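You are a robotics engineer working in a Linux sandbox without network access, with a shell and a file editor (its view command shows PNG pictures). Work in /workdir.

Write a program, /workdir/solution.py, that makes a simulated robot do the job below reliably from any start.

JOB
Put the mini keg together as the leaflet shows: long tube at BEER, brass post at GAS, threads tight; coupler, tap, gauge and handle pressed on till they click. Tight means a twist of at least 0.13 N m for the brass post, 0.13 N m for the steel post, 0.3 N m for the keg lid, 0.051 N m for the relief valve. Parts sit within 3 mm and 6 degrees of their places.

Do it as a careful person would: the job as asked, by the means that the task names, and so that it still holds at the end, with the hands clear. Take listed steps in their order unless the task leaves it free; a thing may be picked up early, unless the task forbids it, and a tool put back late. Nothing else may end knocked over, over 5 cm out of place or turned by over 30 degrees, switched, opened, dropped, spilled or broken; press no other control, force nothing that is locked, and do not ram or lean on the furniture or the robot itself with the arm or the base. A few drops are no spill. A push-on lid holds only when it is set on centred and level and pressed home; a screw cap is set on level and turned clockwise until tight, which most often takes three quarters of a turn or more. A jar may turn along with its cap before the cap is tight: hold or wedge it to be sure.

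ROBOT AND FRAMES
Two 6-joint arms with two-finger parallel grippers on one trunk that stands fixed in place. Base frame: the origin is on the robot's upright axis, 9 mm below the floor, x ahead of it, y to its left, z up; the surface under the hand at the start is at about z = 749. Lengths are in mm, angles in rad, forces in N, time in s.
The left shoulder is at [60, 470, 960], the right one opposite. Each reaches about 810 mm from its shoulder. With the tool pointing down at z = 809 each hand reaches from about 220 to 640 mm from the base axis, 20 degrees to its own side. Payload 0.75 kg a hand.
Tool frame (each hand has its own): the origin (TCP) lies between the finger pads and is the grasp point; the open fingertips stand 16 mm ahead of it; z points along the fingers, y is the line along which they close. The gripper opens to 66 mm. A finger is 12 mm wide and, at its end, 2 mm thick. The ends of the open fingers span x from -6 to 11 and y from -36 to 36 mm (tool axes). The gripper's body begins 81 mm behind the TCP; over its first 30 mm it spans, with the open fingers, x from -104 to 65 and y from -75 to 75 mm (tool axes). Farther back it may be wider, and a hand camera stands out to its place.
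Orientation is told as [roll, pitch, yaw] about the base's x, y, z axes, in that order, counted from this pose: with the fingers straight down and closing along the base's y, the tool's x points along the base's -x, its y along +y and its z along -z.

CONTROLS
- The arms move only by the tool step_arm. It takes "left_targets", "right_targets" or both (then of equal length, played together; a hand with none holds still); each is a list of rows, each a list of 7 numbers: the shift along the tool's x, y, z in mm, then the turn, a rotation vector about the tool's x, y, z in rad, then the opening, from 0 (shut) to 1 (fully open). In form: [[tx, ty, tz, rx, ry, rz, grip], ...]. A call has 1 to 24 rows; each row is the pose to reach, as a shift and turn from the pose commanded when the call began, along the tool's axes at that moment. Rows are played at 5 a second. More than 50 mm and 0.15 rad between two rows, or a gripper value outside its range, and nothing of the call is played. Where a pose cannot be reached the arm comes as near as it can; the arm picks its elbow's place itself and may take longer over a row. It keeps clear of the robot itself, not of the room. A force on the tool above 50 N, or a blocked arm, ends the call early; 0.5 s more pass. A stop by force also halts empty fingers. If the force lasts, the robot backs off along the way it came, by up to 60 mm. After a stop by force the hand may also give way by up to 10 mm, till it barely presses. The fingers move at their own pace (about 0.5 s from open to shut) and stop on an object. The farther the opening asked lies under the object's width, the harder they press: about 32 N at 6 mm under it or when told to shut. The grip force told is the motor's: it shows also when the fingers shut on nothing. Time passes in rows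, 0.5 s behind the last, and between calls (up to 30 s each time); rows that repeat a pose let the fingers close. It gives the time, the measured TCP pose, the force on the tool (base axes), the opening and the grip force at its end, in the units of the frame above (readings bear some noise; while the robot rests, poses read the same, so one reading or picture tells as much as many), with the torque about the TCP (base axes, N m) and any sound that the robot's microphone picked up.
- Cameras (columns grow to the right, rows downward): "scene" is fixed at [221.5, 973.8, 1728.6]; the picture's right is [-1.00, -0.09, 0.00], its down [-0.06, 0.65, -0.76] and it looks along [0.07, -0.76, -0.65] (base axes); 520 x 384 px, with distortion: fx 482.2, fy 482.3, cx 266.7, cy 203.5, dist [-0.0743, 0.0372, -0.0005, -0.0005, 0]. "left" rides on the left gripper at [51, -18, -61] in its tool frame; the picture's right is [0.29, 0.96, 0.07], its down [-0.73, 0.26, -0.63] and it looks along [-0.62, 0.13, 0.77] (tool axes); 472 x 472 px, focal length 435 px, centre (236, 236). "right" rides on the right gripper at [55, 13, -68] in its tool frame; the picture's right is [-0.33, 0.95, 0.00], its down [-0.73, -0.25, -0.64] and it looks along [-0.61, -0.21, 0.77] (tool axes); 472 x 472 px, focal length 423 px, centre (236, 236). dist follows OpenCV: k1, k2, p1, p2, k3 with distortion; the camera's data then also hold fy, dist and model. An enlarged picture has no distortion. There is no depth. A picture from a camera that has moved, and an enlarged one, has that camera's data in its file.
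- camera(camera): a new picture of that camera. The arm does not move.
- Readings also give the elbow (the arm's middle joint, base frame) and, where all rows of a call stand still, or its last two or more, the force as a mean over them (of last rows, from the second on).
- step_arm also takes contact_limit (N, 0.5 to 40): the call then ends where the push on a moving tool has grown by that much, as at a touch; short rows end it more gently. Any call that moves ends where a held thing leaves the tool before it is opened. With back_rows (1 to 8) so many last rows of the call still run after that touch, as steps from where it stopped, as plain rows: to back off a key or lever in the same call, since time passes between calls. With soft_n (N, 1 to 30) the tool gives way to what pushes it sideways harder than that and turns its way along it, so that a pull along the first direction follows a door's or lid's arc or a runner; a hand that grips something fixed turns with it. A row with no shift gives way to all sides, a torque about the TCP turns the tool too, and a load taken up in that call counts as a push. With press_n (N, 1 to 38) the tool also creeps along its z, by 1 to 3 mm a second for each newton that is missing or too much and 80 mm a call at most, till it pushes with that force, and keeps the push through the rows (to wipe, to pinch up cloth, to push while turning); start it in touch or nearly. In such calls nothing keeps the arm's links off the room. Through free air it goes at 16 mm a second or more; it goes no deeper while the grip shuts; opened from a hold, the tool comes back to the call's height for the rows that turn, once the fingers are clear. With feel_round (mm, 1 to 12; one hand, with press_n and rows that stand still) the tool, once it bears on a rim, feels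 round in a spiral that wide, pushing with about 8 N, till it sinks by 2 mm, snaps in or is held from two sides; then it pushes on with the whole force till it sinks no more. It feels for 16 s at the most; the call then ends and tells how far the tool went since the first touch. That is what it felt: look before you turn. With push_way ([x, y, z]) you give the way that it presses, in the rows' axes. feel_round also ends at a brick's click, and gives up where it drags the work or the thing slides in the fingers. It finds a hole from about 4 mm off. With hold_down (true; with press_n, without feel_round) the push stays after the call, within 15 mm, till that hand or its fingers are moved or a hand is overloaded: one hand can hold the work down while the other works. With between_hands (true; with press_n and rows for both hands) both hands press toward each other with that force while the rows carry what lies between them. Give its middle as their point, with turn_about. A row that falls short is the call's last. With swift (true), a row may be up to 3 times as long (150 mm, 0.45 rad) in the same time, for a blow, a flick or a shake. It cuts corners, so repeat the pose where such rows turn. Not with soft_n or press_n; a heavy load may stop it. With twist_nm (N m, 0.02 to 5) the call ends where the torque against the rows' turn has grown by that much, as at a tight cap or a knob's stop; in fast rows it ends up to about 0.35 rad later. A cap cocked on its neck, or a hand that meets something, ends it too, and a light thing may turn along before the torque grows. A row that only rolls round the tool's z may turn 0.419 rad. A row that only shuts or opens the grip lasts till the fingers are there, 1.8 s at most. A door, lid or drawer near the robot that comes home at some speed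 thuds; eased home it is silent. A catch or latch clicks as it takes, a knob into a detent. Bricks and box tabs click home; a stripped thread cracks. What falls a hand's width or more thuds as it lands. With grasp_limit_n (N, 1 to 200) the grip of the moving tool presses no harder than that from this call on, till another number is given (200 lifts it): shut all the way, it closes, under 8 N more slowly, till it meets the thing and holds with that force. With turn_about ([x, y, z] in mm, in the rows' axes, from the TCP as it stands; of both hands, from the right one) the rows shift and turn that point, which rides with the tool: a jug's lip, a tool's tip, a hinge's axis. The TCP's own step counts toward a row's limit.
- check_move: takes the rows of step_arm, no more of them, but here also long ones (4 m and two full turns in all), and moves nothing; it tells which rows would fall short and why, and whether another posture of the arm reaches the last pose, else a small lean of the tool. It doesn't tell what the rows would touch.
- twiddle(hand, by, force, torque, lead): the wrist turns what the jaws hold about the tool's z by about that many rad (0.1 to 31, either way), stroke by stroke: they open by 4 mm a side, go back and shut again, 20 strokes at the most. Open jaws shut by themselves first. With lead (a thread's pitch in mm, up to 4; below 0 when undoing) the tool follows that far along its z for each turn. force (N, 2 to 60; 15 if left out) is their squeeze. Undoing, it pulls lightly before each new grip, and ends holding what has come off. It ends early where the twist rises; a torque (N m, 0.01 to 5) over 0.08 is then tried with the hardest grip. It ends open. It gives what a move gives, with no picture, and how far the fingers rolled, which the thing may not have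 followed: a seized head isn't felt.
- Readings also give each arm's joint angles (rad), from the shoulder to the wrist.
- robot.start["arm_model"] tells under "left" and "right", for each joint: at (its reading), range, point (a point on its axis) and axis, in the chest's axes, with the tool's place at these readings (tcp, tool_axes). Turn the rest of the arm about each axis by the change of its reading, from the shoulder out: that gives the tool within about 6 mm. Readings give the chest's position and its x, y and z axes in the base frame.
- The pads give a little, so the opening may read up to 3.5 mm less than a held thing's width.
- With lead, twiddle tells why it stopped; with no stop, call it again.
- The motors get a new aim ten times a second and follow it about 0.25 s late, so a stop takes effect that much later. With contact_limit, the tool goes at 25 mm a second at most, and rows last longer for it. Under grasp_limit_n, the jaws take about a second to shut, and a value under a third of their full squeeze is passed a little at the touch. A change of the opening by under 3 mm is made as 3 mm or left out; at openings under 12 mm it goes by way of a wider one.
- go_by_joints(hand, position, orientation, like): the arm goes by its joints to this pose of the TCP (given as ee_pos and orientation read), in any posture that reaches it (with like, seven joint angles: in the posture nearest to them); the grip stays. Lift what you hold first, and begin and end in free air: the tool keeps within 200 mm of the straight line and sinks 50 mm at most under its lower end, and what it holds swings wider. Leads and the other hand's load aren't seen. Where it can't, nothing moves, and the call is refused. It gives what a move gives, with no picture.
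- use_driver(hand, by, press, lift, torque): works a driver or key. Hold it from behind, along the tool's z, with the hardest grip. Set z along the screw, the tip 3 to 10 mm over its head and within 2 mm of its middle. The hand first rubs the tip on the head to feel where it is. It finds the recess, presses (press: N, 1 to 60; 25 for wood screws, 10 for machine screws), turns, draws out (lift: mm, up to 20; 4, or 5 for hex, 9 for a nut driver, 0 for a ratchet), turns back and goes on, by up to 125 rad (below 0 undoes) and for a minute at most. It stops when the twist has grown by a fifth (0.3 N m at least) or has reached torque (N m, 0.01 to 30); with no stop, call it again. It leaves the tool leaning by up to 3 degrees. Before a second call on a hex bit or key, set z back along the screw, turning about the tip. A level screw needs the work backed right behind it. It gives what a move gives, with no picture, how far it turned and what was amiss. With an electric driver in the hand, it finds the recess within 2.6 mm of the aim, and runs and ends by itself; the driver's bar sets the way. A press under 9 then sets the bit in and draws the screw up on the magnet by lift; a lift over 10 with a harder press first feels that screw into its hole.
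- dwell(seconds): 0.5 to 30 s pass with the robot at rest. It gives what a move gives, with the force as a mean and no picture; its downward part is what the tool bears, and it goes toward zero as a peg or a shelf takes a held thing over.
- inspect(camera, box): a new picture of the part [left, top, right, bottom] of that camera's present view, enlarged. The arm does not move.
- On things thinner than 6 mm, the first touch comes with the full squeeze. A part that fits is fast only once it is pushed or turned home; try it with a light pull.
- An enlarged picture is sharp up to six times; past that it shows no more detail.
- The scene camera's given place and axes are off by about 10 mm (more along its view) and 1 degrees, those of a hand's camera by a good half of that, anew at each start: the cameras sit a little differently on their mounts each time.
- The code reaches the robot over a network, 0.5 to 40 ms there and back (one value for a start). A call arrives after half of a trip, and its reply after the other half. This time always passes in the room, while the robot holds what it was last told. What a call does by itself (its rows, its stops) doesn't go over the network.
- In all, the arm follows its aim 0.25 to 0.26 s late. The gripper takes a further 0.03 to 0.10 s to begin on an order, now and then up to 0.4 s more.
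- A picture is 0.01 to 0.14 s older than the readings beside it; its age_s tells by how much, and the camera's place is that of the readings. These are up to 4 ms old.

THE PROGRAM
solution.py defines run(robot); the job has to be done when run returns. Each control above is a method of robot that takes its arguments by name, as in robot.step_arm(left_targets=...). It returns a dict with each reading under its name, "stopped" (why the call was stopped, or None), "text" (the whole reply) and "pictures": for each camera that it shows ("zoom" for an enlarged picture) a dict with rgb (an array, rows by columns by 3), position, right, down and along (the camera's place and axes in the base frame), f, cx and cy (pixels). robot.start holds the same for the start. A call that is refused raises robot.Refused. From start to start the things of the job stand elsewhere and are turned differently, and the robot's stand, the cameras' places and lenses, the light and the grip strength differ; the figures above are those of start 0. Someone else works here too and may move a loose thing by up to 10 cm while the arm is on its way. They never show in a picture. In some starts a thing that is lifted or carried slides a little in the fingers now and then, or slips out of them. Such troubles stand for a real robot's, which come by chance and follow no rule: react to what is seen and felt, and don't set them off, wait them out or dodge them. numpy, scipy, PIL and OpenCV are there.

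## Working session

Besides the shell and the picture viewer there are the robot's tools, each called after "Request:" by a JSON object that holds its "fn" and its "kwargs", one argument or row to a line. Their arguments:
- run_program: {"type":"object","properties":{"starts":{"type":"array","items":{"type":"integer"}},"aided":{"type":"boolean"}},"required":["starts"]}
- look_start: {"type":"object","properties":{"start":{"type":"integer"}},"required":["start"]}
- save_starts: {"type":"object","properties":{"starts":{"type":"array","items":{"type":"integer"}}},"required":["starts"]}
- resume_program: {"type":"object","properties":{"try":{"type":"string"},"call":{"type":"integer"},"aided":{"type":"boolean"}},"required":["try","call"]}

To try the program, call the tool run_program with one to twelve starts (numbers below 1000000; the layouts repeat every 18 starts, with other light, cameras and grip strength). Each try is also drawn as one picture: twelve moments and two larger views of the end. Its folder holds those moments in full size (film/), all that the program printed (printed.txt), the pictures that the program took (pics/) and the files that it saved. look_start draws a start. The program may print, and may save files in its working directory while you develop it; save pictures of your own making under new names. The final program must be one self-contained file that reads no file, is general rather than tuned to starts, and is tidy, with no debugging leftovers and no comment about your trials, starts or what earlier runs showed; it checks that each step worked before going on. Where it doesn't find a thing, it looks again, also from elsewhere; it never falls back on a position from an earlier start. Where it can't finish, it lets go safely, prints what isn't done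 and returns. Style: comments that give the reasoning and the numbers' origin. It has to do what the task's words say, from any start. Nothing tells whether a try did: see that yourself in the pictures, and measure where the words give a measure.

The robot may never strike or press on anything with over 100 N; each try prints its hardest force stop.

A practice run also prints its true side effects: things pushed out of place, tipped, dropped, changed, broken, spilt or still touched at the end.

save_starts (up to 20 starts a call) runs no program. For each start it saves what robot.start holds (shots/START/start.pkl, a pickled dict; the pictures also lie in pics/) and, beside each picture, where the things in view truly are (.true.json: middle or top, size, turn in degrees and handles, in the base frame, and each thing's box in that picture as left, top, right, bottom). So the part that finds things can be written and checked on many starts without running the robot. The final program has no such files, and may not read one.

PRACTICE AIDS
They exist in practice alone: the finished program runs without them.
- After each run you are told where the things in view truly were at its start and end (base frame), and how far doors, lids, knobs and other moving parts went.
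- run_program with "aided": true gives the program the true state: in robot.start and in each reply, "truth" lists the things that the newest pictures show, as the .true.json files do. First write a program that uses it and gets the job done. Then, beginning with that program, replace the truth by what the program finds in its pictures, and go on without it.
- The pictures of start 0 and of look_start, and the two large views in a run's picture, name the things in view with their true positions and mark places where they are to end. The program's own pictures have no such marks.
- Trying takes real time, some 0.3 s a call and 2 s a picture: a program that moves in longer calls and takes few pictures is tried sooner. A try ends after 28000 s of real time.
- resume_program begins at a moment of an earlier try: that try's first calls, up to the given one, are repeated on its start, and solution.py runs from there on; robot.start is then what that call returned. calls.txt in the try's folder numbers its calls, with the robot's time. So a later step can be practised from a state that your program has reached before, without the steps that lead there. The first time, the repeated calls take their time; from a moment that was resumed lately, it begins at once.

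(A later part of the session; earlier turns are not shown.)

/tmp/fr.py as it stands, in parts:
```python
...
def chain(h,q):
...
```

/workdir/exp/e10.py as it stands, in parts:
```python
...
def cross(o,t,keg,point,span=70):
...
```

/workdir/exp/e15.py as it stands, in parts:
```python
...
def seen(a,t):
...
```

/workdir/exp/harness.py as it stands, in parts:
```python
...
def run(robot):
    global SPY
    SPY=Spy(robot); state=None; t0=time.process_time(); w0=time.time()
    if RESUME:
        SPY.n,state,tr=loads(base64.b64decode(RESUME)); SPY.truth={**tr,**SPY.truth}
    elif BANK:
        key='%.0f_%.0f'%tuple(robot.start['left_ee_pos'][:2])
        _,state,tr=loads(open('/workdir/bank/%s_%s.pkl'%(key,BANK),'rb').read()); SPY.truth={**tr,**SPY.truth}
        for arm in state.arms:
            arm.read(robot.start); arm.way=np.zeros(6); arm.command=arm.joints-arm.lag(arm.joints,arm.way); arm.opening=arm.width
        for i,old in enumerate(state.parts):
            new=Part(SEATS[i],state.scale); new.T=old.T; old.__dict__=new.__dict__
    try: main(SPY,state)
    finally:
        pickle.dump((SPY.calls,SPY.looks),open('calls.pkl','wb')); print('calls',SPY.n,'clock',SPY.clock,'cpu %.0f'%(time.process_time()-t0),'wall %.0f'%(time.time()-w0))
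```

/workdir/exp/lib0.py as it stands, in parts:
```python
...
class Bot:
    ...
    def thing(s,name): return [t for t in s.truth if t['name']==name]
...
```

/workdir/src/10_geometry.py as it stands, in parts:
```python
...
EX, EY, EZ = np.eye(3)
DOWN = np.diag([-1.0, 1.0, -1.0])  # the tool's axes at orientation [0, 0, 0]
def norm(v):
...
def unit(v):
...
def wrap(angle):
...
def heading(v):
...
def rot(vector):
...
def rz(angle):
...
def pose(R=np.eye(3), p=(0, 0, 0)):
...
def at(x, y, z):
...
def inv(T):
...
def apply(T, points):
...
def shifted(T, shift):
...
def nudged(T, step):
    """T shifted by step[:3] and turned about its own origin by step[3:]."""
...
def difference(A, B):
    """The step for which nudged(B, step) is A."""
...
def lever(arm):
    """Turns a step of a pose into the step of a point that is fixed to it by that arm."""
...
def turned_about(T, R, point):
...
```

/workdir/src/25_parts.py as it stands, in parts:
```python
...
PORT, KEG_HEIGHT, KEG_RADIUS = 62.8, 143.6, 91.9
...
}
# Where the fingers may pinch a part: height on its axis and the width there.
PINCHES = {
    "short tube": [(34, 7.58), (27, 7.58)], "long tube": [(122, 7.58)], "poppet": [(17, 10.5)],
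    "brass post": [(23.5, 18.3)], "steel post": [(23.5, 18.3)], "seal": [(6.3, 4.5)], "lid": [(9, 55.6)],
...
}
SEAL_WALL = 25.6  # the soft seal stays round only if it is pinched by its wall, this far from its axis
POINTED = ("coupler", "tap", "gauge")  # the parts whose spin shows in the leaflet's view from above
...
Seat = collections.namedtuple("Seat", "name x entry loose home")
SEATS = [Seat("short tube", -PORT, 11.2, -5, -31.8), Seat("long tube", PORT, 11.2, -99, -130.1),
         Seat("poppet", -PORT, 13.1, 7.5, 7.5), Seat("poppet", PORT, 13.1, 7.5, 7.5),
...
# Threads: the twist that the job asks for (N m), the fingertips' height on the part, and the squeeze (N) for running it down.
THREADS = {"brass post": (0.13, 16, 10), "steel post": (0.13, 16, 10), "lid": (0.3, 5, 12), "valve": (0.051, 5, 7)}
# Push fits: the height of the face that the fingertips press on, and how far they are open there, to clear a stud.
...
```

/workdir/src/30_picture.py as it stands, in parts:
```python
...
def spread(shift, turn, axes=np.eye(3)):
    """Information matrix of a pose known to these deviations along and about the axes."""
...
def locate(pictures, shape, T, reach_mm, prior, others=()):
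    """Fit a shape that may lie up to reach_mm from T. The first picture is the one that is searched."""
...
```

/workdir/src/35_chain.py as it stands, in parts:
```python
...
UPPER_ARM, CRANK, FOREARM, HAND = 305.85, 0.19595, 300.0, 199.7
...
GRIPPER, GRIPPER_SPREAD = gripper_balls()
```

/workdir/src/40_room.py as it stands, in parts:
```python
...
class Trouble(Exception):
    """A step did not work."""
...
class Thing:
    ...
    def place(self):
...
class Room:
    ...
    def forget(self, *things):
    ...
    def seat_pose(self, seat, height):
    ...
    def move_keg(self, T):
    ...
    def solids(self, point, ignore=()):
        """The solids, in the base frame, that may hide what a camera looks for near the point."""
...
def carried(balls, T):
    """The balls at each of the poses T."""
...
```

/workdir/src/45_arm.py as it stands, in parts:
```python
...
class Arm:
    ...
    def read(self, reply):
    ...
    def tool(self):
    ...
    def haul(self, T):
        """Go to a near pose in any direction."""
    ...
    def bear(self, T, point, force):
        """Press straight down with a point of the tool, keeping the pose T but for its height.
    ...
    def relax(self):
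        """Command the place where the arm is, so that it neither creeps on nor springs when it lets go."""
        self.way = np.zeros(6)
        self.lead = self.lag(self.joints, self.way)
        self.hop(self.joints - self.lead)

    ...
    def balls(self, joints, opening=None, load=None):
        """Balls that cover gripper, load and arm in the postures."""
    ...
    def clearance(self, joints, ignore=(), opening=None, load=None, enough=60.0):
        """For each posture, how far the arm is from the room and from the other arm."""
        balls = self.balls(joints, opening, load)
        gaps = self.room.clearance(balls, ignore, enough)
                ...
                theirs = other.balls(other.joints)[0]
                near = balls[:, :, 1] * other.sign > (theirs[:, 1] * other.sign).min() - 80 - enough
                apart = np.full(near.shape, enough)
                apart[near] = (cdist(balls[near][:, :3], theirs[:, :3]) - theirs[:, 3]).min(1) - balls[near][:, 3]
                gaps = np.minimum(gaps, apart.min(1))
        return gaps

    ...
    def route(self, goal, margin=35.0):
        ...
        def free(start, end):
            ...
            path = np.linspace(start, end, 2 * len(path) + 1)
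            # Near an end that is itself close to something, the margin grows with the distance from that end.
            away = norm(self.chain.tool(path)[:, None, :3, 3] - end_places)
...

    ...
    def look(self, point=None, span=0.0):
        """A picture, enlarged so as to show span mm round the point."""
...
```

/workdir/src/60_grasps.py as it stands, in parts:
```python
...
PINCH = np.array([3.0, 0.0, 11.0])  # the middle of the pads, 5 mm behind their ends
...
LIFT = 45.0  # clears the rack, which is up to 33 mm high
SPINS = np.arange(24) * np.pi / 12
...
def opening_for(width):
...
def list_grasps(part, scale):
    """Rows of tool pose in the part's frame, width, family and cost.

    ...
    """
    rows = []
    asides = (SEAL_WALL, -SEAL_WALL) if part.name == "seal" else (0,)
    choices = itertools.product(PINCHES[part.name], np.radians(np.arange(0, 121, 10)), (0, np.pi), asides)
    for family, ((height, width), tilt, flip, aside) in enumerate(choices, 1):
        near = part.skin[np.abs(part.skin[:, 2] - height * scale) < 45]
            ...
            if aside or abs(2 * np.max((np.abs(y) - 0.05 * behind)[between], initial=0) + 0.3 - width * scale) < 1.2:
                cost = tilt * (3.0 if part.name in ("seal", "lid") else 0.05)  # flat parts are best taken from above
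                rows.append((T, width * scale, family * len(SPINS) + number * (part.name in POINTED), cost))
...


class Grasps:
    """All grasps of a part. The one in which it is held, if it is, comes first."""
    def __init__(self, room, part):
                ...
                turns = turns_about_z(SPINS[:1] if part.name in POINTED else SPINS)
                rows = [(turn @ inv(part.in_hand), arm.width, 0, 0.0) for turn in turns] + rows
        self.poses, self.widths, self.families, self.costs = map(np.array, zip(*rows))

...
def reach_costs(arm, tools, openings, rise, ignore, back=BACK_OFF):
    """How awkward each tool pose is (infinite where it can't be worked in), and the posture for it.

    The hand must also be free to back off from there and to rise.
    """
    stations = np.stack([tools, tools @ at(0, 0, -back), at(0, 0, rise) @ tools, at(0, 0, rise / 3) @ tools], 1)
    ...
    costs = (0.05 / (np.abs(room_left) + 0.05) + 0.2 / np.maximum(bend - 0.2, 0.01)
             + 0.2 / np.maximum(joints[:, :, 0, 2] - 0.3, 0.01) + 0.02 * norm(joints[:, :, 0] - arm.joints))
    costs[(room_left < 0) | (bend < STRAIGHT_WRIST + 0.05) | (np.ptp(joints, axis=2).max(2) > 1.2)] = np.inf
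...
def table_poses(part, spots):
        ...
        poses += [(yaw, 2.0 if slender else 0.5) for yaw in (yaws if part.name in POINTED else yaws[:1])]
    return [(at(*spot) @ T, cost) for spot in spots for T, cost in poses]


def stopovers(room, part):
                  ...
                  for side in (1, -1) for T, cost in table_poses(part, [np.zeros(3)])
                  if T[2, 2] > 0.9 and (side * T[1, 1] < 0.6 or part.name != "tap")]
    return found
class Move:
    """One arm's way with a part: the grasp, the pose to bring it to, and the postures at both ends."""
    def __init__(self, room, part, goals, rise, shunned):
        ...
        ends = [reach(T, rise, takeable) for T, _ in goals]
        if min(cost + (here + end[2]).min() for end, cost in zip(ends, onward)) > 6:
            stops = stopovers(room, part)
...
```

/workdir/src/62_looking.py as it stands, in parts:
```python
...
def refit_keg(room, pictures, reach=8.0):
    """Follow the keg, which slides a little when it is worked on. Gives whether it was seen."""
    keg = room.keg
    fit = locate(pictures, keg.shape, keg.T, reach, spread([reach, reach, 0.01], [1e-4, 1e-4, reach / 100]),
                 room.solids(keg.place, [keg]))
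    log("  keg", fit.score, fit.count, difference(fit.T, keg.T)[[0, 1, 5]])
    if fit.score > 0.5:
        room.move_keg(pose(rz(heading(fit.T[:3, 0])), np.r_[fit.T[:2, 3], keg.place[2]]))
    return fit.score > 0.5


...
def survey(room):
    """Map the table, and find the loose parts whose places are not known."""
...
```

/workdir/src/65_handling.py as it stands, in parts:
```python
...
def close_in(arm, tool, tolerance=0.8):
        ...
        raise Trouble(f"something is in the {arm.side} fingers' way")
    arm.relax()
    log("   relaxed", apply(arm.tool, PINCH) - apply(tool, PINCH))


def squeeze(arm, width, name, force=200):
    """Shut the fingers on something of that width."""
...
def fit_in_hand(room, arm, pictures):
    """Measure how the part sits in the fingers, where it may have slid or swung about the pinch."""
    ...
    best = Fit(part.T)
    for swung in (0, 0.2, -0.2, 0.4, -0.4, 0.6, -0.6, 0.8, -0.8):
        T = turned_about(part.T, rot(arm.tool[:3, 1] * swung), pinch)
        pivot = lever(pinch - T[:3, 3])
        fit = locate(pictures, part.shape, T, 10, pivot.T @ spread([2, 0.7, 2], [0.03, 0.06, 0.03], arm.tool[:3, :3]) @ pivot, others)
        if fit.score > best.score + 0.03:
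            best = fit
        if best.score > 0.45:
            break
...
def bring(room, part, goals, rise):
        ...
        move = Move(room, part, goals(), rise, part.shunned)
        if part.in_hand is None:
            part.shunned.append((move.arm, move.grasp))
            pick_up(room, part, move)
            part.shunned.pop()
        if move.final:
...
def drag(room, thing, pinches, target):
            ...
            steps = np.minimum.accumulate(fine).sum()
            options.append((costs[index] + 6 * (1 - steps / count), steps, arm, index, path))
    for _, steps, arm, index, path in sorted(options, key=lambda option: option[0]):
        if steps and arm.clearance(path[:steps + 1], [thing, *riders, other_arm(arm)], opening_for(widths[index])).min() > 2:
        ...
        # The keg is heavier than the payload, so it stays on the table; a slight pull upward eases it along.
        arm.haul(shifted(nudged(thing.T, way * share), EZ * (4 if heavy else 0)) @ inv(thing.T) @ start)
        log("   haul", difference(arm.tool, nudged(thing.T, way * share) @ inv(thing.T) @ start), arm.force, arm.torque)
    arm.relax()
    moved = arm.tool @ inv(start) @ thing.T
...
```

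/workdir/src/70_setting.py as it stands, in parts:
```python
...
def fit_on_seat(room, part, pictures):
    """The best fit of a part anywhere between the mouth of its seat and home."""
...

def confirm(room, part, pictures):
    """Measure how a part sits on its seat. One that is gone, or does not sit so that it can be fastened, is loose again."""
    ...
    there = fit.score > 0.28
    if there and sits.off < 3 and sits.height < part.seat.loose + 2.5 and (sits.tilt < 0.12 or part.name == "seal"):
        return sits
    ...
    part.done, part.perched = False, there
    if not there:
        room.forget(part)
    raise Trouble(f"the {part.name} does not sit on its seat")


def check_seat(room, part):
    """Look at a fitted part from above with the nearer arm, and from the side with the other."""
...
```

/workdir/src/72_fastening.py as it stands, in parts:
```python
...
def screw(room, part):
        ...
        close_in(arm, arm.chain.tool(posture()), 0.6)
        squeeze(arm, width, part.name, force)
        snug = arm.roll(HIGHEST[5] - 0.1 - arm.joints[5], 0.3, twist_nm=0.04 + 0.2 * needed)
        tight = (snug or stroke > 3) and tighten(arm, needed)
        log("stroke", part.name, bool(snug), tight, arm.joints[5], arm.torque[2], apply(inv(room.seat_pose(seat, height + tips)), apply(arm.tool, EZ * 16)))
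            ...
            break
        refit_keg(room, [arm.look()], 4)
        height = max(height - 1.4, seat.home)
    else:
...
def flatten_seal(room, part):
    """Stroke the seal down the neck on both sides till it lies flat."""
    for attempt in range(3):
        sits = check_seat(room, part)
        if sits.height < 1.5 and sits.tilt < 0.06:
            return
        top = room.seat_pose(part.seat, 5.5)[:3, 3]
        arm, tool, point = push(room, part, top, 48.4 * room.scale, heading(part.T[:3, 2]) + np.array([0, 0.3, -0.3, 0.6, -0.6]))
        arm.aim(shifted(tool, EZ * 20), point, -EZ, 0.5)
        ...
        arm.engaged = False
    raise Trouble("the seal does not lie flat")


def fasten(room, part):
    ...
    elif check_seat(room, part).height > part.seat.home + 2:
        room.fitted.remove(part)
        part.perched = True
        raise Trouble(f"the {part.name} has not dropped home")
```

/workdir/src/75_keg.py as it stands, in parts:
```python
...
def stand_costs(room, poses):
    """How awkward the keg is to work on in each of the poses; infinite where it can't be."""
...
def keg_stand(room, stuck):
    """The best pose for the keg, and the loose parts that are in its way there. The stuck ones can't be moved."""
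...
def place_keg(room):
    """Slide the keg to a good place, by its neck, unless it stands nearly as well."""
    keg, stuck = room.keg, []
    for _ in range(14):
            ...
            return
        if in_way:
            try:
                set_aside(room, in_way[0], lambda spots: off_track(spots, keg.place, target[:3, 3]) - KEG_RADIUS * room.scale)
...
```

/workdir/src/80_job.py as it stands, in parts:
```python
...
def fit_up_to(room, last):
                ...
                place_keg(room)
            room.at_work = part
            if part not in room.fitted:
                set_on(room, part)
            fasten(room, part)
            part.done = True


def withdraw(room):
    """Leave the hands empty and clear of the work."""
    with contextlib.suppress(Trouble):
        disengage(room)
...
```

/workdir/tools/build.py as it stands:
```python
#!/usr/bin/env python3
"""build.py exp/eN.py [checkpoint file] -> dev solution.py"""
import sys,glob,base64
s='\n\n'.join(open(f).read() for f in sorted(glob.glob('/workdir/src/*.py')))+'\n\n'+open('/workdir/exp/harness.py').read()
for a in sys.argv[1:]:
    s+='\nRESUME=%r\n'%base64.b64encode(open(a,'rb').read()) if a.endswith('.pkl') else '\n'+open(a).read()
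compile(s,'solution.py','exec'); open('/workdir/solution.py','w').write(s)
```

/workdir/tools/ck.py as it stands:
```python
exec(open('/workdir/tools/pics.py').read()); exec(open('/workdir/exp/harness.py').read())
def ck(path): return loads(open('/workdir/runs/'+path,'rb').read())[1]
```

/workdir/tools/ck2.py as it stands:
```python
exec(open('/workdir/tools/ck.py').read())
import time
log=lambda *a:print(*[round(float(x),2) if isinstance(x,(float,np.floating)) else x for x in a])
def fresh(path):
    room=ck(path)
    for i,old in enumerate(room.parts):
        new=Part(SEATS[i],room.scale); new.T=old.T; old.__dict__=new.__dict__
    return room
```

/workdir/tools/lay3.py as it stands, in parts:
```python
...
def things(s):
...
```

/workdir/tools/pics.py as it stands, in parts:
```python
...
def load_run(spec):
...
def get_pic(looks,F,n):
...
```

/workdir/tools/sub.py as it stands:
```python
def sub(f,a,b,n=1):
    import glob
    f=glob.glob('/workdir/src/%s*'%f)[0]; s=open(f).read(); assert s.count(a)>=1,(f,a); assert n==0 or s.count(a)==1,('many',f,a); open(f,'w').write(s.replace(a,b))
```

```bash
cd /workdir && python3 - <<'E'
exec(open('tools/sub.py').read())
sub('65','''    for swung in (0, 0.2, -0.2, 0.4, -0.4, 0.6, -0.6, 0.8, -0.8):
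        T = turned_about(part.T, rot(arm.tool[:3, 1] * swung), pinch)
        pivot = lever(pinch - T[:3, 3])
        fit = locate(pictures, part.shape, T, 10, pivot.T @ spread([2, 0.7, 2], [0.03, 0.06, 0.03], arm.tool[:3, :3]) @ pivot, others)
        if fit.score > best.score + 0.03:
            best = fit
''','''    soft = part.name == "seal"  # it also droops from the pinched place, by up to 0.2 rad
    prior = spread([2, 0.7, 2], 0.1 if soft else [0.03, 0.06, 0.03], arm.tool[:3, :3])
    for swung in (0, 0.2, -0.2, 0.4, -0.4, 0.6, -0.6, 0.8, -0.8):
        for droop in (0, 0.08, -0.08, 0.16, -0.16) if soft else [0]:
            T = turned_about(part.T, rot(arm.tool[:3, :2] @ [droop, swung]), pinch)
            pivot = lever(pinch - T[:3, 3])
            fit = locate(pictures, part.shape, T, 3 if soft else 10, pivot.T @ prior @ pivot, others)
            if fit.score > best.score + 0.03:
                best = fit
''')
sub('65','''    arm.relax()
    log("   relaxed", apply(arm.tool, PINCH) - apply(tool, PINCH))
''','')
sub('45','so that it neither creeps on nor springs when it lets go','so that it does not spring when it lets go')
E
cat >> tools/ck2.py <<'E'
def at_call(run,cp,n):
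    """room as believed at picture call n"""
    room=fresh('%s/ck_%s.pkl'%(run,cp)); a,b=run.split('_start'); d,C,looks,F=load_run(a+':'+b)
    r=[c[3] for k,c in sorted(C.items()) if k<=n and 'left_ee_pos' in c[3]][-1]
    for arm in room.arms: arm.held=None; arm.read(r)
    left=list(room.parts); room.forget(*room.parts)
    for name,T,h in looks[n]['things']:
        if name=='keg': room.keg.T=T
        p=next((p for p in left if p.name==name),None)
        if p:
            left.remove(p); p.T=T; p.in_hand=None; room.things.append(p)
            if h: arm=min(room.arms,key=lambda a:norm(a.tool[:3,3]-p.centre)); arm.held=p; p.in_hand=inv(arm.tool)@T
    return room,(lambda *ns:[get_pic(looks,F,k) for k in ns])
E
python3 - <<'E'
exec(open('/workdir/tools/ck2.py').read())
for s,n in ((0,76),(1,46),(2,42),(4,53),(6,90),(7,80),(8,76),(9,100)):
    room,P=at_call('036_start%d'%s,'keg',n); arm=next(a for a in room.arms if a.held); t=time.time()
    fit_in_hand(room,arm,P(n-1,n)); print(s,round(time.time()-t,1))
E
```

```text
  in hand 0.66 320.41 0.72 [-0.133 -1.995 -4.441 -0.187 -0.107  0.028] [ 0.808  1.227 35.11 ]
0 0.7
  in hand 0.5 309.75 0.69 [ 3.516  0.951 -4.685  0.088 -0.24   0.009] [-1.399  4.243 32.018]
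1 0.6
  in hand 0.64 299.55 0.87 [ 0.604 -2.809 -3.183 -0.104  0.11  -0.053] [ 0.977  3.636 39.305]
2 0.6
  in hand 0.63 205.5 0.9 [-1.088 -0.36  -4.698 -0.141  0.157  0.014] [-0.57   2.705 34.574]
4 0.5
  in hand 0.49 332.39 0.7 [-1.677 -0.128 -5.07   0.011  0.234 -0.003] [-1.492 -1.11  33.032]
6 0.8
  in hand 0.62 264.89 0.92 [-2.714 -0.182 -6.356 -0.182  0.165  0.047] [ 2.214  0.626 32.191]
7 1.4
  in hand 0.52 315.9 0.71 [-1.344 -0.545 -5.431  0.079  0.215 -0.031] [-1.667 -0.133 32.759]
8 0.7
  in hand 0.61 262.22 0.97 [-1.487 -0.889 -5.186 -0.144  0.184  0.009] [ 0.849 -1.338 34.982]
9 0.6
```

```bash
cd /workdir && python3 - <<'E'
exec(open('/workdir/tools/ck2.py').read())
room,P=at_call('036_start6','keg',113); p=room.parts[6]
fit=fit_on_seat(room,p,P(112,113)); p.T=fit.T
g=Grasps(room,p); arm=room.arms[1]
T=p.T@g.poses
gap=room.clearance(carried(GRIPPER+GRIPPER_SPREAD*19,T),[p])
h=apply(inv(room.keg.T),(T@np.r_[PINCH,1])[:,:3])[:,2]
for i in np.argsort(-gap)[:10]: print(gap[i].round(2),h[i].round(1),np.arccos(-g.poses[i][2,2]).round(2))
for i in range(24): print(gap[i].round(2),h[i].round(1),end=' | ')
E
```

```text
  on seat seal 0.61 252.63 0.94 [3.361 7.098 0.352 0.061]
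-2.27 23.5 0.0
-2.27 23.5 0.0
-2.27 23.5 0.0
-2.27 23.5 0.0
-2.74 23.2 0.0
-2.74 23.2 0.0
-2.77 23.2 0.17
-2.78 23.1 0.17
-2.78 23.2 0.0
-2.78 23.2 0.0
-2.27 23.5 | -2.78 23.2 | -3.75 22.3 | -5.0 20.9 | -6.45 19.0 | -7.66 16.7 | -7.79 14.3 | -7.91 11.8 | -7.94 9.5 | -6.98 7.5 | -7.31 5.9 | -7.28 4.9 | -6.9 4.5 | -7.23 4.8 | -7.35 5.6 | -7.11 7.1 | -6.8 9.0 | -7.67 11.3 | -7.45 13.7 | -6.79 16.2 | -6.65 18.5 | -5.2 20.5 | -3.93 22.1 | -2.93 23.1 | 
```

```bash
cd /workdir && for s in 0 1 2 4 8 9; do echo "--- $s"; tools/L 036 $s 0 90 | grep haul | awk 'NR%4==2' | cut -c1-110; done; python3 - <<'E'
import pickle,numpy as np,re
from scipy.spatial.transform import Rotation as Ro
for s in (0,1,2,4,6,8,9):
    calls,looks=pickle.load(open('runs/036_start%d/calls.pkl'%s,'rb')); C={c[0]:c for c in calls}
    ns=[int(l.split()[0][1:]) for l in open('runs/036_start%d/log.txt'%s) if 'haul' in l][:6]
    k=C[ns[0]][2]; k2=C[ns[-1]][2]; d=np.subtract(k2['position'],k['position']); d/=np.linalg.norm(d)
    print(s,abs(Ro.from_euler('xyz',k['orientation']).as_matrix()[:,1]@d).round(2))
E
```

```text
--- 0
#41 haul [6.14 -3.43 0.39 -0.00 -0.00 -0.02] [11.6 5.4 0.6] [0.23 -0.07 -0.22]
#45 haul [4.13 -1.54 0.42 -0.00 -0.00 -0.02] [8.9 5.4 -2.3] [0.28 -0.14 -0.2]
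#49 haul [3.44 -1.33 0.77 -0.00 0. -0.01] [6.7 5.6 -3.2] [0.17 0. -0.13]
--- 1
#14 haul [6.13 -2.00 0.61 -0.00 -0.00 -0.01] [10.7 7.1 0.4] [-0.09 -0.02 -0.01]
#18 haul [5.40 -1.37 0.85 -0.00 -0.00 -0.01] [9.8 5.5 -0.3] [0.05 0.03 -0.12]
--- 2
#10 haul [2.99 -1.75 -0.32 -0.00 0.00 -0.00] [5.3 7. 0.6] [0.05 -0.27 -0.09]
#14 haul [3.14 -1.88 -0.37 -0.00 0.00 0.] [5.2 6.5 -1.5] [-0.23 -0.31 0.]
--- 4
#10 haul [11.34 9.55 2.88 0.01 -0.01 0.01] [13.1 -5.7 -0.3] [0.29 -0.09 -0.11]
#14 haul [10.98 8.57 2.00 0.01 -0.00 0.01] [11.8 -5.1 -1.3] [0.28 0.15 -0.1]
#18 haul [10.70 7.35 1.76 0.00 -0.00 0.00] [9.1 -3.6 -1.1] [0.27 0. -0.02]
#22 haul [11.93 6.83 2.15 0.00 -0.01 0.01] [7.2 -5.5 -5.3] [0.17 0. -0.06]
--- 8
#38 haul [4.41 -3.61 0.38 -0.01 0.00 -0.01] [7.7 3.4 0.1] [-0.13 -0.12 0.01]
#42 haul [3.71 -2.36 0.46 -0.01 0.00 -0.] [6.1 3.7 -0.5] [-0.19 -0.08 0.03]
#46 haul [3.42 -2.71 0.61 -0.01 0.00 -0.00] [6. 5.2 0.2] [-0.1 -0.05 -0.03]
--- 9
#61 haul [0.50 1.03 -0.34 0.00 0. -0.00] [10.5 9.6 -0.9] [-0.14 0.15 0.03]
#65 haul [2.04 -0.20 -0.38 -0.00 0.00 -0.00] [8.6 7.9 -3.6] [-0.03 -0.15 -0.03]
#69 haul [2.08 -0.67 0.12 -0.00 -0.00 -0.00] [8.3 5.9 -4.7] [0.07 0.01 -0.08]
#73 haul [2.73 -0.84 -0.61 -0.00 0.00 -0.00] [6.7 5.6 -6.9] [0.19 -0.19 -0.21]
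0 0.25
1 0.37
2 1.0
4 0.83
6 0.26
8 0.92
9 0.73
```

```bash
cd /workdir && python3 - <<'E'
exec(open('tools/sub.py').read())
sub('72','''        squeeze(arm, width, part.name, force)
''','''        squeeze(arm, width, part.name, force)
        arm.bear(arm.tool, np.zeros(3), 3)  # else the thread draws the keg up off the table, and it spins along
''')
sub('25','"lid": (0.3, 5, 12)','"lid": (0.3, 6, 9)')
sub('62','''    """Follow the keg, which slides a little when it is worked on. Gives whether it was seen."""
    keg = room.keg
    fit = locate(pictures, keg.shape, keg.T, reach, spread([reach, reach, 0.01], [1e-4, 1e-4, reach / 100]),
                 room.solids(keg.place, [keg]))
    log("  keg", fit.score, fit.count, difference(fit.T, keg.T)[[0, 1, 5]])
    if fit.score > 0.5:
        room.move_keg(pose(rz(heading(fit.T[:3, 0])), np.r_[fit.T[:2, 3], keg.place[2]]))
    return fit.score > 0.5
''','''    """Follow the keg, which slides and turns a little when it is worked on. Gives whether it was seen."""
    keg, start = room.keg, room.keg.T
    for turn in (0, -0.12, 0.12, -0.24, -0.36, -0.48):  # screwing turns it clockwise
        room.move_keg(start @ pose(rz(turn)))
        fit = locate(pictures, keg.shape, keg.T, reach, spread([reach, reach, 0.01], [1e-4, 1e-4, 0.08]), room.solids(keg.place, [keg]))
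        log("  keg", fit.score, fit.count, difference(fit.T, start)[[0, 1, 5]])
        if fit.score > 0.5:
            break
    room.move_keg(pose(rz(heading(fit.T[:3, 0])), np.r_[fit.T[:2, 3], start[2, 3]]) if fit.score > 0.5 else start)
    return fit.score > 0.5
''')
sub('72','''        refit_keg(room, [arm.look()], 4)
''','''        if not refit_keg(room, [arm.look()], 4):
            raise Trouble("the keg has turned along")
''')
sub('65','''            options.append((costs[index] + 6 * (1 - steps / count), steps, arm, index, path))
''','''            # Pulled across the line of the pads, the keg swings about that line and tips instead of sliding.
            across = norm(np.cross(arm.chain.tool(path[:steps + 1])[:, :3, 1], unit(way[:3]))).max() * heavy
            options.append((costs[index] + 6 * (1 - steps / count) + 12 * across ** 4, steps, arm, index, path))
''')
sub('65','''        arm.haul(shifted(nudged(thing.T, way * share), EZ * (4 if heavy else 0)) @ inv(thing.T) @ start)
        log("   haul", difference(arm.tool, nudged(thing.T, way * share) @ inv(thing.T) @ start), arm.force, arm.torque)
''','''        arm.haul(shifted(nudged(thing.T, way * share), EZ * (5 if heavy else 0)) @ inv(thing.T) @ start)
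        log("   haul", difference(arm.tool, nudged(thing.T, way * share) @ inv(thing.T) @ start), arm.force, arm.torque)
        rise = arm.tool[2, 3] - start[2, 3]
        if rise > 8:  # it is tipping all the same: set it back on its foot
            arm.haul(shifted(arm.tool, -rise * (EZ + unit(way[:3]) * KEG_HEIGHT / KEG_RADIUS)))
            break
''')
sub('75','''        if in_way:
''','''        if any(part not in room.things for part in room.loose) and not searched:  # it might lie in the way
            survey(room)
            searched = True
            continue
        if in_way:
''')
sub('75',"keg, stuck = room.keg, []","keg, stuck, searched = room.keg, [], False")
sub('60',"+ 0.2 / np.maximum(joints[:, :, 0, 2] - 0.3, 0.01)","+ 0.15 / np.maximum(joints[:, :, [0, 3], 2].min(2) - 0.35, 0.1) ** 2")
sub('60','''    The hand must also be free to back off from there and to rise.
''','''    The hand must also be free to back off from there and to rise. A stretched elbow is dear, as it moves in jerks.
''')
sub('60','''cost = tilt * (3.0 if part.name in ("seal", "lid") else 0.05)  # flat parts are best taken from above''','''cost = tilt * {"seal": 3.0, "lid": 1.0}.get(part.name, 0.05)  # flat parts are best taken from above''')
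sub('60',"for end, cost in zip(ends, onward)) > 6:","for end, cost in zip(ends, onward)) > 5:")
sub('60',"rows = [(turn @ inv(part.in_hand), arm.width, 0, 0.0) for turn in turns] + rows","rows = [(turn @ inv(part.in_hand) @ at(0, 0, -2), arm.width, 0, 0.0) for turn in turns] + rows  # 2 mm are forgiven")
sub('45',"gaps = np.minimum(gaps, apart.min(1))","gaps = np.minimum(gaps, apart.min(1) - 30)  # the robot refuses to bring its arms much nearer than that")
sub('45',"apart = np.full(near.shape, enough)","apart = np.full(near.shape, np.inf)")
sub('45',".min() - 80 - enough",".min() - 110 - enough")
sub('45','''            # Near an end that is itself''','''            if np.sin(path[:, 1] + CRANK + 0.5 * (path[:, 2] - CRANK)).min() < 0.2:  # over the shoulder, rows lose the waist's angle
                return False
            # Near an end that is itself''')
sub('60','''    return [(at(*spot) @ T, cost) for spot in spots for T, cost in poses]
''','''    if part.in_hand is not None:  # the last resort for one that has swung: just as it hangs under an upright hand
        hanging = pose(DOWN) @ part.in_hand
        lowest = min(apply(hanging, part.skin)[:, 2].min(), -16)
        poses += [(yaw @ at(0, 0, -lowest) @ hanging, 8.0) for yaw in yaws[::3]]
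    return [(at(*spot) @ T, cost) for spot in spots for T, cost in poses]
''')
sub('60',"if T[2, 2] > 0.9 and (side","if T[2, 2] == 1 and (side")
sub('70','''    if there and sits.off < 3 and sits.height < part.seat.loose + 2.5 and (sits.tilt < 0.12 or part.name == "seal"):''',
'''    if there and sits.height < part.seat.loose + 2.5 and (sits.off < 6 if part.name == "seal" else sits.off < 3 and sits.tilt < 0.12):''')
sub('70','''    room.fitted.remove(part)
    part.done, part.perched = False, there
    if not there:
        room.forget(part)
    raise Trouble(f"the {part.name} does not sit on its seat")
''','''    if not there:
        room.forget(part)
    raise unseated(room, part, "does not sit on its seat")
''')
sub('70','''def confirm(room''','''def unseated(room, part, how):
    """Count a part as loose again, to be picked up from where it was just seen. Gives the trouble to raise."""
    room.fitted.remove(part)
    part.done, part.perched = False, part in room.things
    return Trouble(f"the {part.name} {how}")


def confirm(room''')
sub('72','''        room.fitted.remove(part)
        part.perched = True
        raise Trouble(f"the {part.name} has not dropped home")''','''        raise unseated(room, part, "has not dropped home")''')
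sub('72','''    for attempt in range(3):
        sits = check_seat(room, part)
        if sits.height < 1.5 and sits.tilt < 0.06:
            return
''','''    for attempt in itertools.count():
        sits = check_seat(room, part)
        if sits.height < 1.5 and sits.tilt < 0.06:
            return
        if attempt == 2:
            raise unseated(room, part, "hangs on the neck's rim")
''')
sub('72','''    raise Trouble("the seal does not lie flat")
''','')
sub('72','48.4 * room.scale','46.6 * room.scale')
sub('80','''            if part.in_hand is None:
                place_keg(room)
            room.at_work = part
''','''            room.at_work = part
            if part not in room.things:  # one that slipped from the fingers may have dropped onto its seat
                room.things.append(part)
                room.fitted.append(part)
                part.T = room.seat_pose(part.seat, part.seat.loose)
                with contextlib.suppress(Trouble):
                    check_seat(room, part)
            if part.in_hand is None:
                place_keg(room)
''')
E
cat > /tmp/o.py <<'E'
BANK='found'
TRIES=4
E
python3 - <<'E'
exec(open('/workdir/tools/ck2.py').read())
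for run in ['034_start%d'%i for i in(0,1,2,4,5,6,8,9)]+['033_start7']:
    room=fresh(run+'/ck_found.pkl'); l=log; log=lambda *a:0
    T,way,c=keg_stand(room,[]); room.move_keg(T); room.forget(*way); out=[]; t=time.time()
    for p in room.parts:
        seat=p.seat; turns = wrap(SPINS) if p.name in POINTED else [0]
        if p not in way and p in room.things:
            try:
                m=Move(room,p,[(room.seat_pose(seat, seat.loose) @ pose(rz(turn)), 0.3 * abs(turn) + 0.5 * (abs(turn) > 0.1)) for turn in turns],(seat.entry - seat.loose) * room.scale+18,[])
                out.append('%s%.1f%s'%(m.arm.side[0],m.cost,'' if m.final else '*'))
            except Trouble as e: out.append('NONE')
        else: out.append('-'); room.things.append(p)
        p.T=room.seat_pose(seat,seat.home); room.fitted.append(p)
    print(run[-1],' '.join(out),round(time.time()-t)); log=l
E
```

```text
0 l3.1 l2.0 l2.1 l2.4 l1.9 r3.9 r2.4 l3.3 l2.1 r2.6 - r2.5 r1.7 2
1 NONE l2.8 l2.5 r2.1 l1.7 r3.9 r2.0 l3.2 l2.3 r1.8 r1.6 r2.8 r1.5 4
2 NONE l1.6 l1.6 l1.8 l1.9 l5.1* r2.6 l3.1 r1.9 r5.1* r2.0 l3.0 r1.7 32
4 l1.9 l1.6 l1.7 l1.9 l2.1 l2.3 r2.3 l2.5 l2.2 r1.9 r2.8 r2.8 r1.6 2
5 l1.4 l1.6 l1.7 l1.7 l1.7 l1.6 l5.8 l2.3 l5.0* l3.8 r1.8 r3.6 r1.9 5
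6 l2.2 l1.7 l2.1 l2.1 l1.8 NONE r2.1 l2.7 l2.3 r3.0 r2.5 r2.7 r1.6 4
8 l3.9 l1.7 l1.8 l1.9 - l2.2 r2.1 l2.5 l2.0 r3.0 r2.4 r2.6 r1.7 2
9 l2.7 l1.9 l1.8 l2.2 l1.8 l2.1 r2.2 l2.7 - l2.8 r1.8 - r1.5 2
7 l1.5 l1.5 l1.7 l1.6 l1.5 l1.6 r2.5 l2.2 l5.0* l3.8 r1.6 r2.2 r1.8 5
```

```bash
cd /workdir && python3 - <<'E'
exec(open('/workdir/tools/ck2.py').read())
for run,i in (('034_start1',0),('034_start2',0),('034_start6',5)):
    room=fresh(run+'/ck_found.pkl'); T,way,c=keg_stand(room,[]); room.move_keg(T); p=room.parts[i]
    print(p.T.round(2),room.table); g=Grasps(room,p); T=p.T@g.poses
    for arm in room.arms:
        c,J=reach_costs(arm,T,opening_for(g.widths),LIFT,room.things+['table']); ok=np.flatnonzero(np.isfinite(c)); print(arm.side,len(ok),sorted(set(np.degrees(np.arccos(-g.poses[ok,2,2])).round().tolist())))
        if len(ok):
            b=arm.balls(J[ok],opening_for(g.widths[ok])); b[...,3]+=np.where(b[...,3]>0,6,0)
            G={t if t=='table' else t.name:room.clearance(b,[o for o in room.things+['table'] if o is not t]) for t in room.things+['table'] if t is not p}
            m=np.min(list(G.values()),0)
            for k in np.argsort(-m)[:2]: print('   ',c[ok[k]].round(1),np.degrees(np.arccos(-g.poses[ok[k],2,2])).round(),{n:float(v[k].round(1)) for n,v in G.items() if v[k]<8})
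            c2,_=reach_costs(arm,T,opening_for(g.widths),LIFT,[p]); print('  free',np.isfinite(c2).sum())
E
```

```text
stand [ 310.    -120.     895.325] 0.0 1.83 3.52903627578561 []
[[  1.     0.     0.01 635.1 ]
 [ -0.     1.     0.01  71.2 ]
 [ -0.01  -0.01   1.   741.03]
 [  0.     0.     0.     1.  ]] 740.1151300026274
left 27 [50.0, 60.0, 70.0, 80.0]
    1.5 60.0 {'rack': 0.4, 'long tube': -6.5, 'table': 6.3}
    1.5 70.0 {'rack': -2.0, 'long tube': 0.9, 'table': -11.1}
  free 0
right 0 []
stand [290.    -20.    876.814] 0.52 1.23 inf []
[[  1.     0.    -0.   458.97]
 [ -0.     1.     0.   328.09]
 [  0.    -0.     1.   736.74]
 [  0.     0.     0.     1.  ]] 732.555118828913
left 154 [50.0, 60.0, 70.0, 80.0, 90.0, 100.0]
    0.7 50.0 {'rack': -4.6, 'poppet': 4.3}
    1.1 50.0 {'rack': -4.6, 'long tube': 1.9}
  free 0
right 0 []
stand [290.    -80.    896.813] 0.0 1.13 inf []
[[   0.02   -0.93    0.36  630.39]
 [  -0.01    0.36    0.93 -130.07]
 [  -1.     -0.03   -0.    754.49]
 [   0.      0.      0.      1.  ]] 742.4200190876181
left 0 []
right 9 [100.0, 110.0, 120.0]
    1.7 120.0 {'table': 0.1}
    1.7 110.0 {'table': -3.2}
  free 0
```

```bash
cd /workdir && python3 - <<'E'
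exec(open('tools/sub.py').read())
sub('25','SEATS = [Seat("short tube", -PORT, 11.2, -5, -31.8), Seat("long tube", PORT, 11.2, -99, -130.1),','SEATS = [Seat("long tube", PORT, 11.2, -99, -130.1), Seat("short tube", -PORT, 11.2, -5, -31.8),')
sub('25','"short tube": [(34, 7.58), (27, 7.58)], "long tube"','"short tube": [(height, 7.58) for height in range(26, 37, 2)], "long tube"')
sub('60',"np.arange(0, 121, 10)","np.arange(0, 151, 10)")
for f in ('exp/harness.py','tools/ck2.py'):
    s=open(f).read()
    s=s.replace("        for i,old in enumerate(state.parts):","        state.parts[:2]=sorted(state.parts[:2],key=lambda p:p.name)\n        for i,old in enumerate(state.parts):").replace("    for i,old in enumerate(room.parts):","    room.parts[:2]=sorted(room.parts[:2],key=lambda p:p.name)\n    for i,old in enumerate(room.parts):")
    open(f,'w').write(s)
E
cat > tools/plan.py <<'E'
exec(open('/workdir/tools/ck2.py').read())
for d in sum([sorted(glob.glob('/workdir/runs/%s*/ck_found.pkl'%a)) for a in sys.argv[1:]],[]):
    run=d.split('/')[-2]
    room=fresh(run+'/ck_found.pkl'); l=log; log=lambda *a:0
    T,way,c=keg_stand(room,[]); room.move_keg(T); room.forget(*way); out=[]; t=time.time()
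    for p in room.parts:
        seat=p.seat; turns = wrap(SPINS) if p.name in POINTED else [0]
        if p not in way and p in room.things:
            try:
                m=Move(room,p,[(room.seat_pose(seat, seat.loose) @ pose(rz(turn)), 0.3 * abs(turn) + 0.5 * (abs(turn) > 0.1)) for turn in turns],(seat.entry - seat.loose) * room.scale+18,[])
                out.append('%s%.1f%s'%(m.arm.side[0],m.cost,'' if m.final else '*'))
            except Trouble as e: out.append('NONE')
        else: out.append('-'); room.things.append(p)
        p.T=room.seat_pose(seat,seat.home); room.fitted.append(p)
    print(run[9:],T[:2,3].round(),round(c,1),round(float(stand_costs(room,T)),1),' '.join(out),round(time.time()-t)); log=l
E
python3 tools/plan.py 034_start1 034_start2 034_start6
cat > /tmp/o.py <<'E'
STOP='keg'
TRIES=4
E
python3 tools/build.py exp/job.py /tmp/o.py
```

```text
1 [ 310. -120.] 1.8 1.3 l2.8 l2.8 l2.5 r2.1 l1.7 r3.9 r2.0 l3.2 l2.3 r1.8 r1.6 r2.8 r1.5 3
2 [290. -20.] 1.2 0.2 l1.6 NONE l1.6 l1.8 l1.9 l5.1* r2.6 l3.1 r1.9 r5.1* r2.0 l3.0 r1.7 37
6 [290. -80.] 1.1 0.4 l1.7 l2.1 l2.1 l2.1 l1.8 NONE r2.1 l2.7 l2.3 r3.0 r2.5 r2.7 r1.6 5
```

```bash
cd /workdir && cat >> tools/ck2.py <<'E'
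def why(room,p,k=3):
    g=Grasps(room,p); T=p.T@g.poses
    for arm in room.arms:
        c,J=reach_costs(arm,T,opening_for(g.widths),LIFT,room.things+['table']); ok=np.flatnonzero(np.isfinite(c)); print(arm.side,len(ok),sorted(set(np.degrees(np.arccos(-g.poses[ok,2,2])).round().tolist())))
        if len(ok):
            b=arm.balls(J[ok],opening_for(g.widths[ok])); b[...,3]+=np.where(b[...,3]>0,6,0)
            G={t if t=='table' else t.name:room.clearance(b,[o for o in room.things+['table'] if o is not t]) for t in room.things+['table'] if t is not p}
            m=np.min(list(G.values()),0)
            for i in np.argsort(-m)[:k]: print('   ',c[ok[i]].round(1),np.degrees(np.arccos(-g.poses[ok[i],2,2])).round(),apply(g.poses[ok[i]],PINCH).round(),{n:float(v[i].round(1)) for n,v in G.items() if v[i]<8})
            c2,_=reach_costs(arm,T,opening_for(g.widths),LIFT,[p]); print('  free',np.isfinite(c2).sum())
E
python3 - <<'E'
exec(open('/workdir/tools/ck2.py').read())
room=fresh('034_start2/ck_found.pkl'); room.forget(room.parts[0]); p=room.parts[1]; why(room,p,6)
print(sorted({(round(apply(r[0],PINCH)[2]),round(np.degrees(np.arccos(-r[0][2,2])))) for r in list_grasps(p,room.scale) if r[0][2,2]<0.1}))
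room=fresh('034_start6/ck_found.pkl'); p=room.parts[5]; why(room,p)
print(sorted({(round(apply(r[0],PINCH)[2]),round(np.degrees(np.arccos(-r[0][2,2])))) for r in list_grasps(p,room.scale)}))
E
```

```text
left 420 [50.0, 60.0, 70.0, 80.0, 90.0, 100.0]
    0.7 50.0 [ 0.  0. 28.] {'rack': -3.6, 'poppet': 4.5}
    0.7 60.0 [ 0.  0. 28.] {'rack': -3.8}
    1.0 60.0 [ 0.  0. 28.] {'rack': -3.8}
    0.7 60.0 [ 0.  0. 28.] {'rack': -3.8}
    0.7 60.0 [ 0.  0. 28.] {'rack': -3.8}
    0.8 60.0 [ 0.  0. 28.] {'rack': -3.8}
  free 0
right 0 []
[(26, 50), (26, 60), (26, 70), (26, 80), (26, 90), (28, 50), (28, 60), (28, 70), (28, 80), (28, 90), (30, 60), (30, 70), (30, 80), (30, 90), (32, 70), (32, 80), (32, 90), (34, 80), (34, 90)]
left 0 []
right 9 [100.0, 110.0, 120.0]
    1.7 120.0 [ 0.  0. 25.] {'table': 0.1}
    1.7 110.0 [ 0.  0. 25.] {'keg': -0.7, 'table': -3.2}
    2.2 100.0 [ 0.  0. 25.] {'keg': -45.0, 'table': -5.4}
  free 0
[(25, 0), (25, 10), (25, 20), (25, 30), (25, 40), (25, 50), (25, 60), (25, 70), (25, 80), (25, 90), (25, 100), (25, 110), (25, 120)]
```

```bash
cd /workdir && python3 - <<'E'
exec(open('tools/sub.py').read())
import re
s=open('src/25_parts.py').read()
a=s.index('# Where the fingers may pinch'); b=s.index('SEAL_WALL')
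s=s[:a]+'''# Where the fingers may pinch a part: the height on its axis, the width there, and what speaks against it. The short
# tube's flange, the posts' hexagon and the rim of the gauge's dial hold less steadily than the rest.
POST_PINCHES = [(23.5, 18.3, 0), (7, 21, 1), (7, 23.8, 1)]
SOCKET_PINCHES = [(34, 26.45, 0), (26, 26.45, 0), (19.5, 26.45, 0), (7, 30.2, 0)]
PINCHES = {
    "short tube": [(27, 7.58, 0), (30, 7.58, 0), (34, 7.58, 0), (32, 11.6, 3)], "long tube": [(122, 7.58, 0)],
    "poppet": [(17, 10.5, 0)], "brass post": POST_PINCHES, "steel post": POST_PINCHES, "seal": [(6.3, 4.5, 0)],
    "lid": [(9, 55.6, 0)], "valve": [(11, 18.05, 0)], "coupler": SOCKET_PINCHES, "tap": SOCKET_PINCHES,
    "gauge": [(34.5, 17.14, 0), (34.5, 38.2, 0.3)], "handle": [(35, 20.3, 0)],
}
'''+s[b:]
open('src/25_parts.py','w').write(s)
sub('60',"((height, width), tilt, flip, aside)","((height, width, drawback), tilt, flip, aside)")
sub('60',"cost = tilt * {","cost = drawback + tilt * {")
E
python3 tools/plan.py 034_start2 034_start6; python3 tools/build.py exp/job.py /tmp/o.py
```

```text
2 [290. -20.] 1.2 0.2 l1.6 l7.9 l1.6 l1.8 l1.9 l5.1* r2.6 l3.1 r1.9 r5.1* r2.0 l3.6 r1.7 39
6 [290. -80.] 1.1 0.4 l1.7 l2.2 l2.1 l2.1 l1.8 NONE r2.1 l2.7 l2.3 r3.0 r2.5 r3.3 r1.6 7
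```

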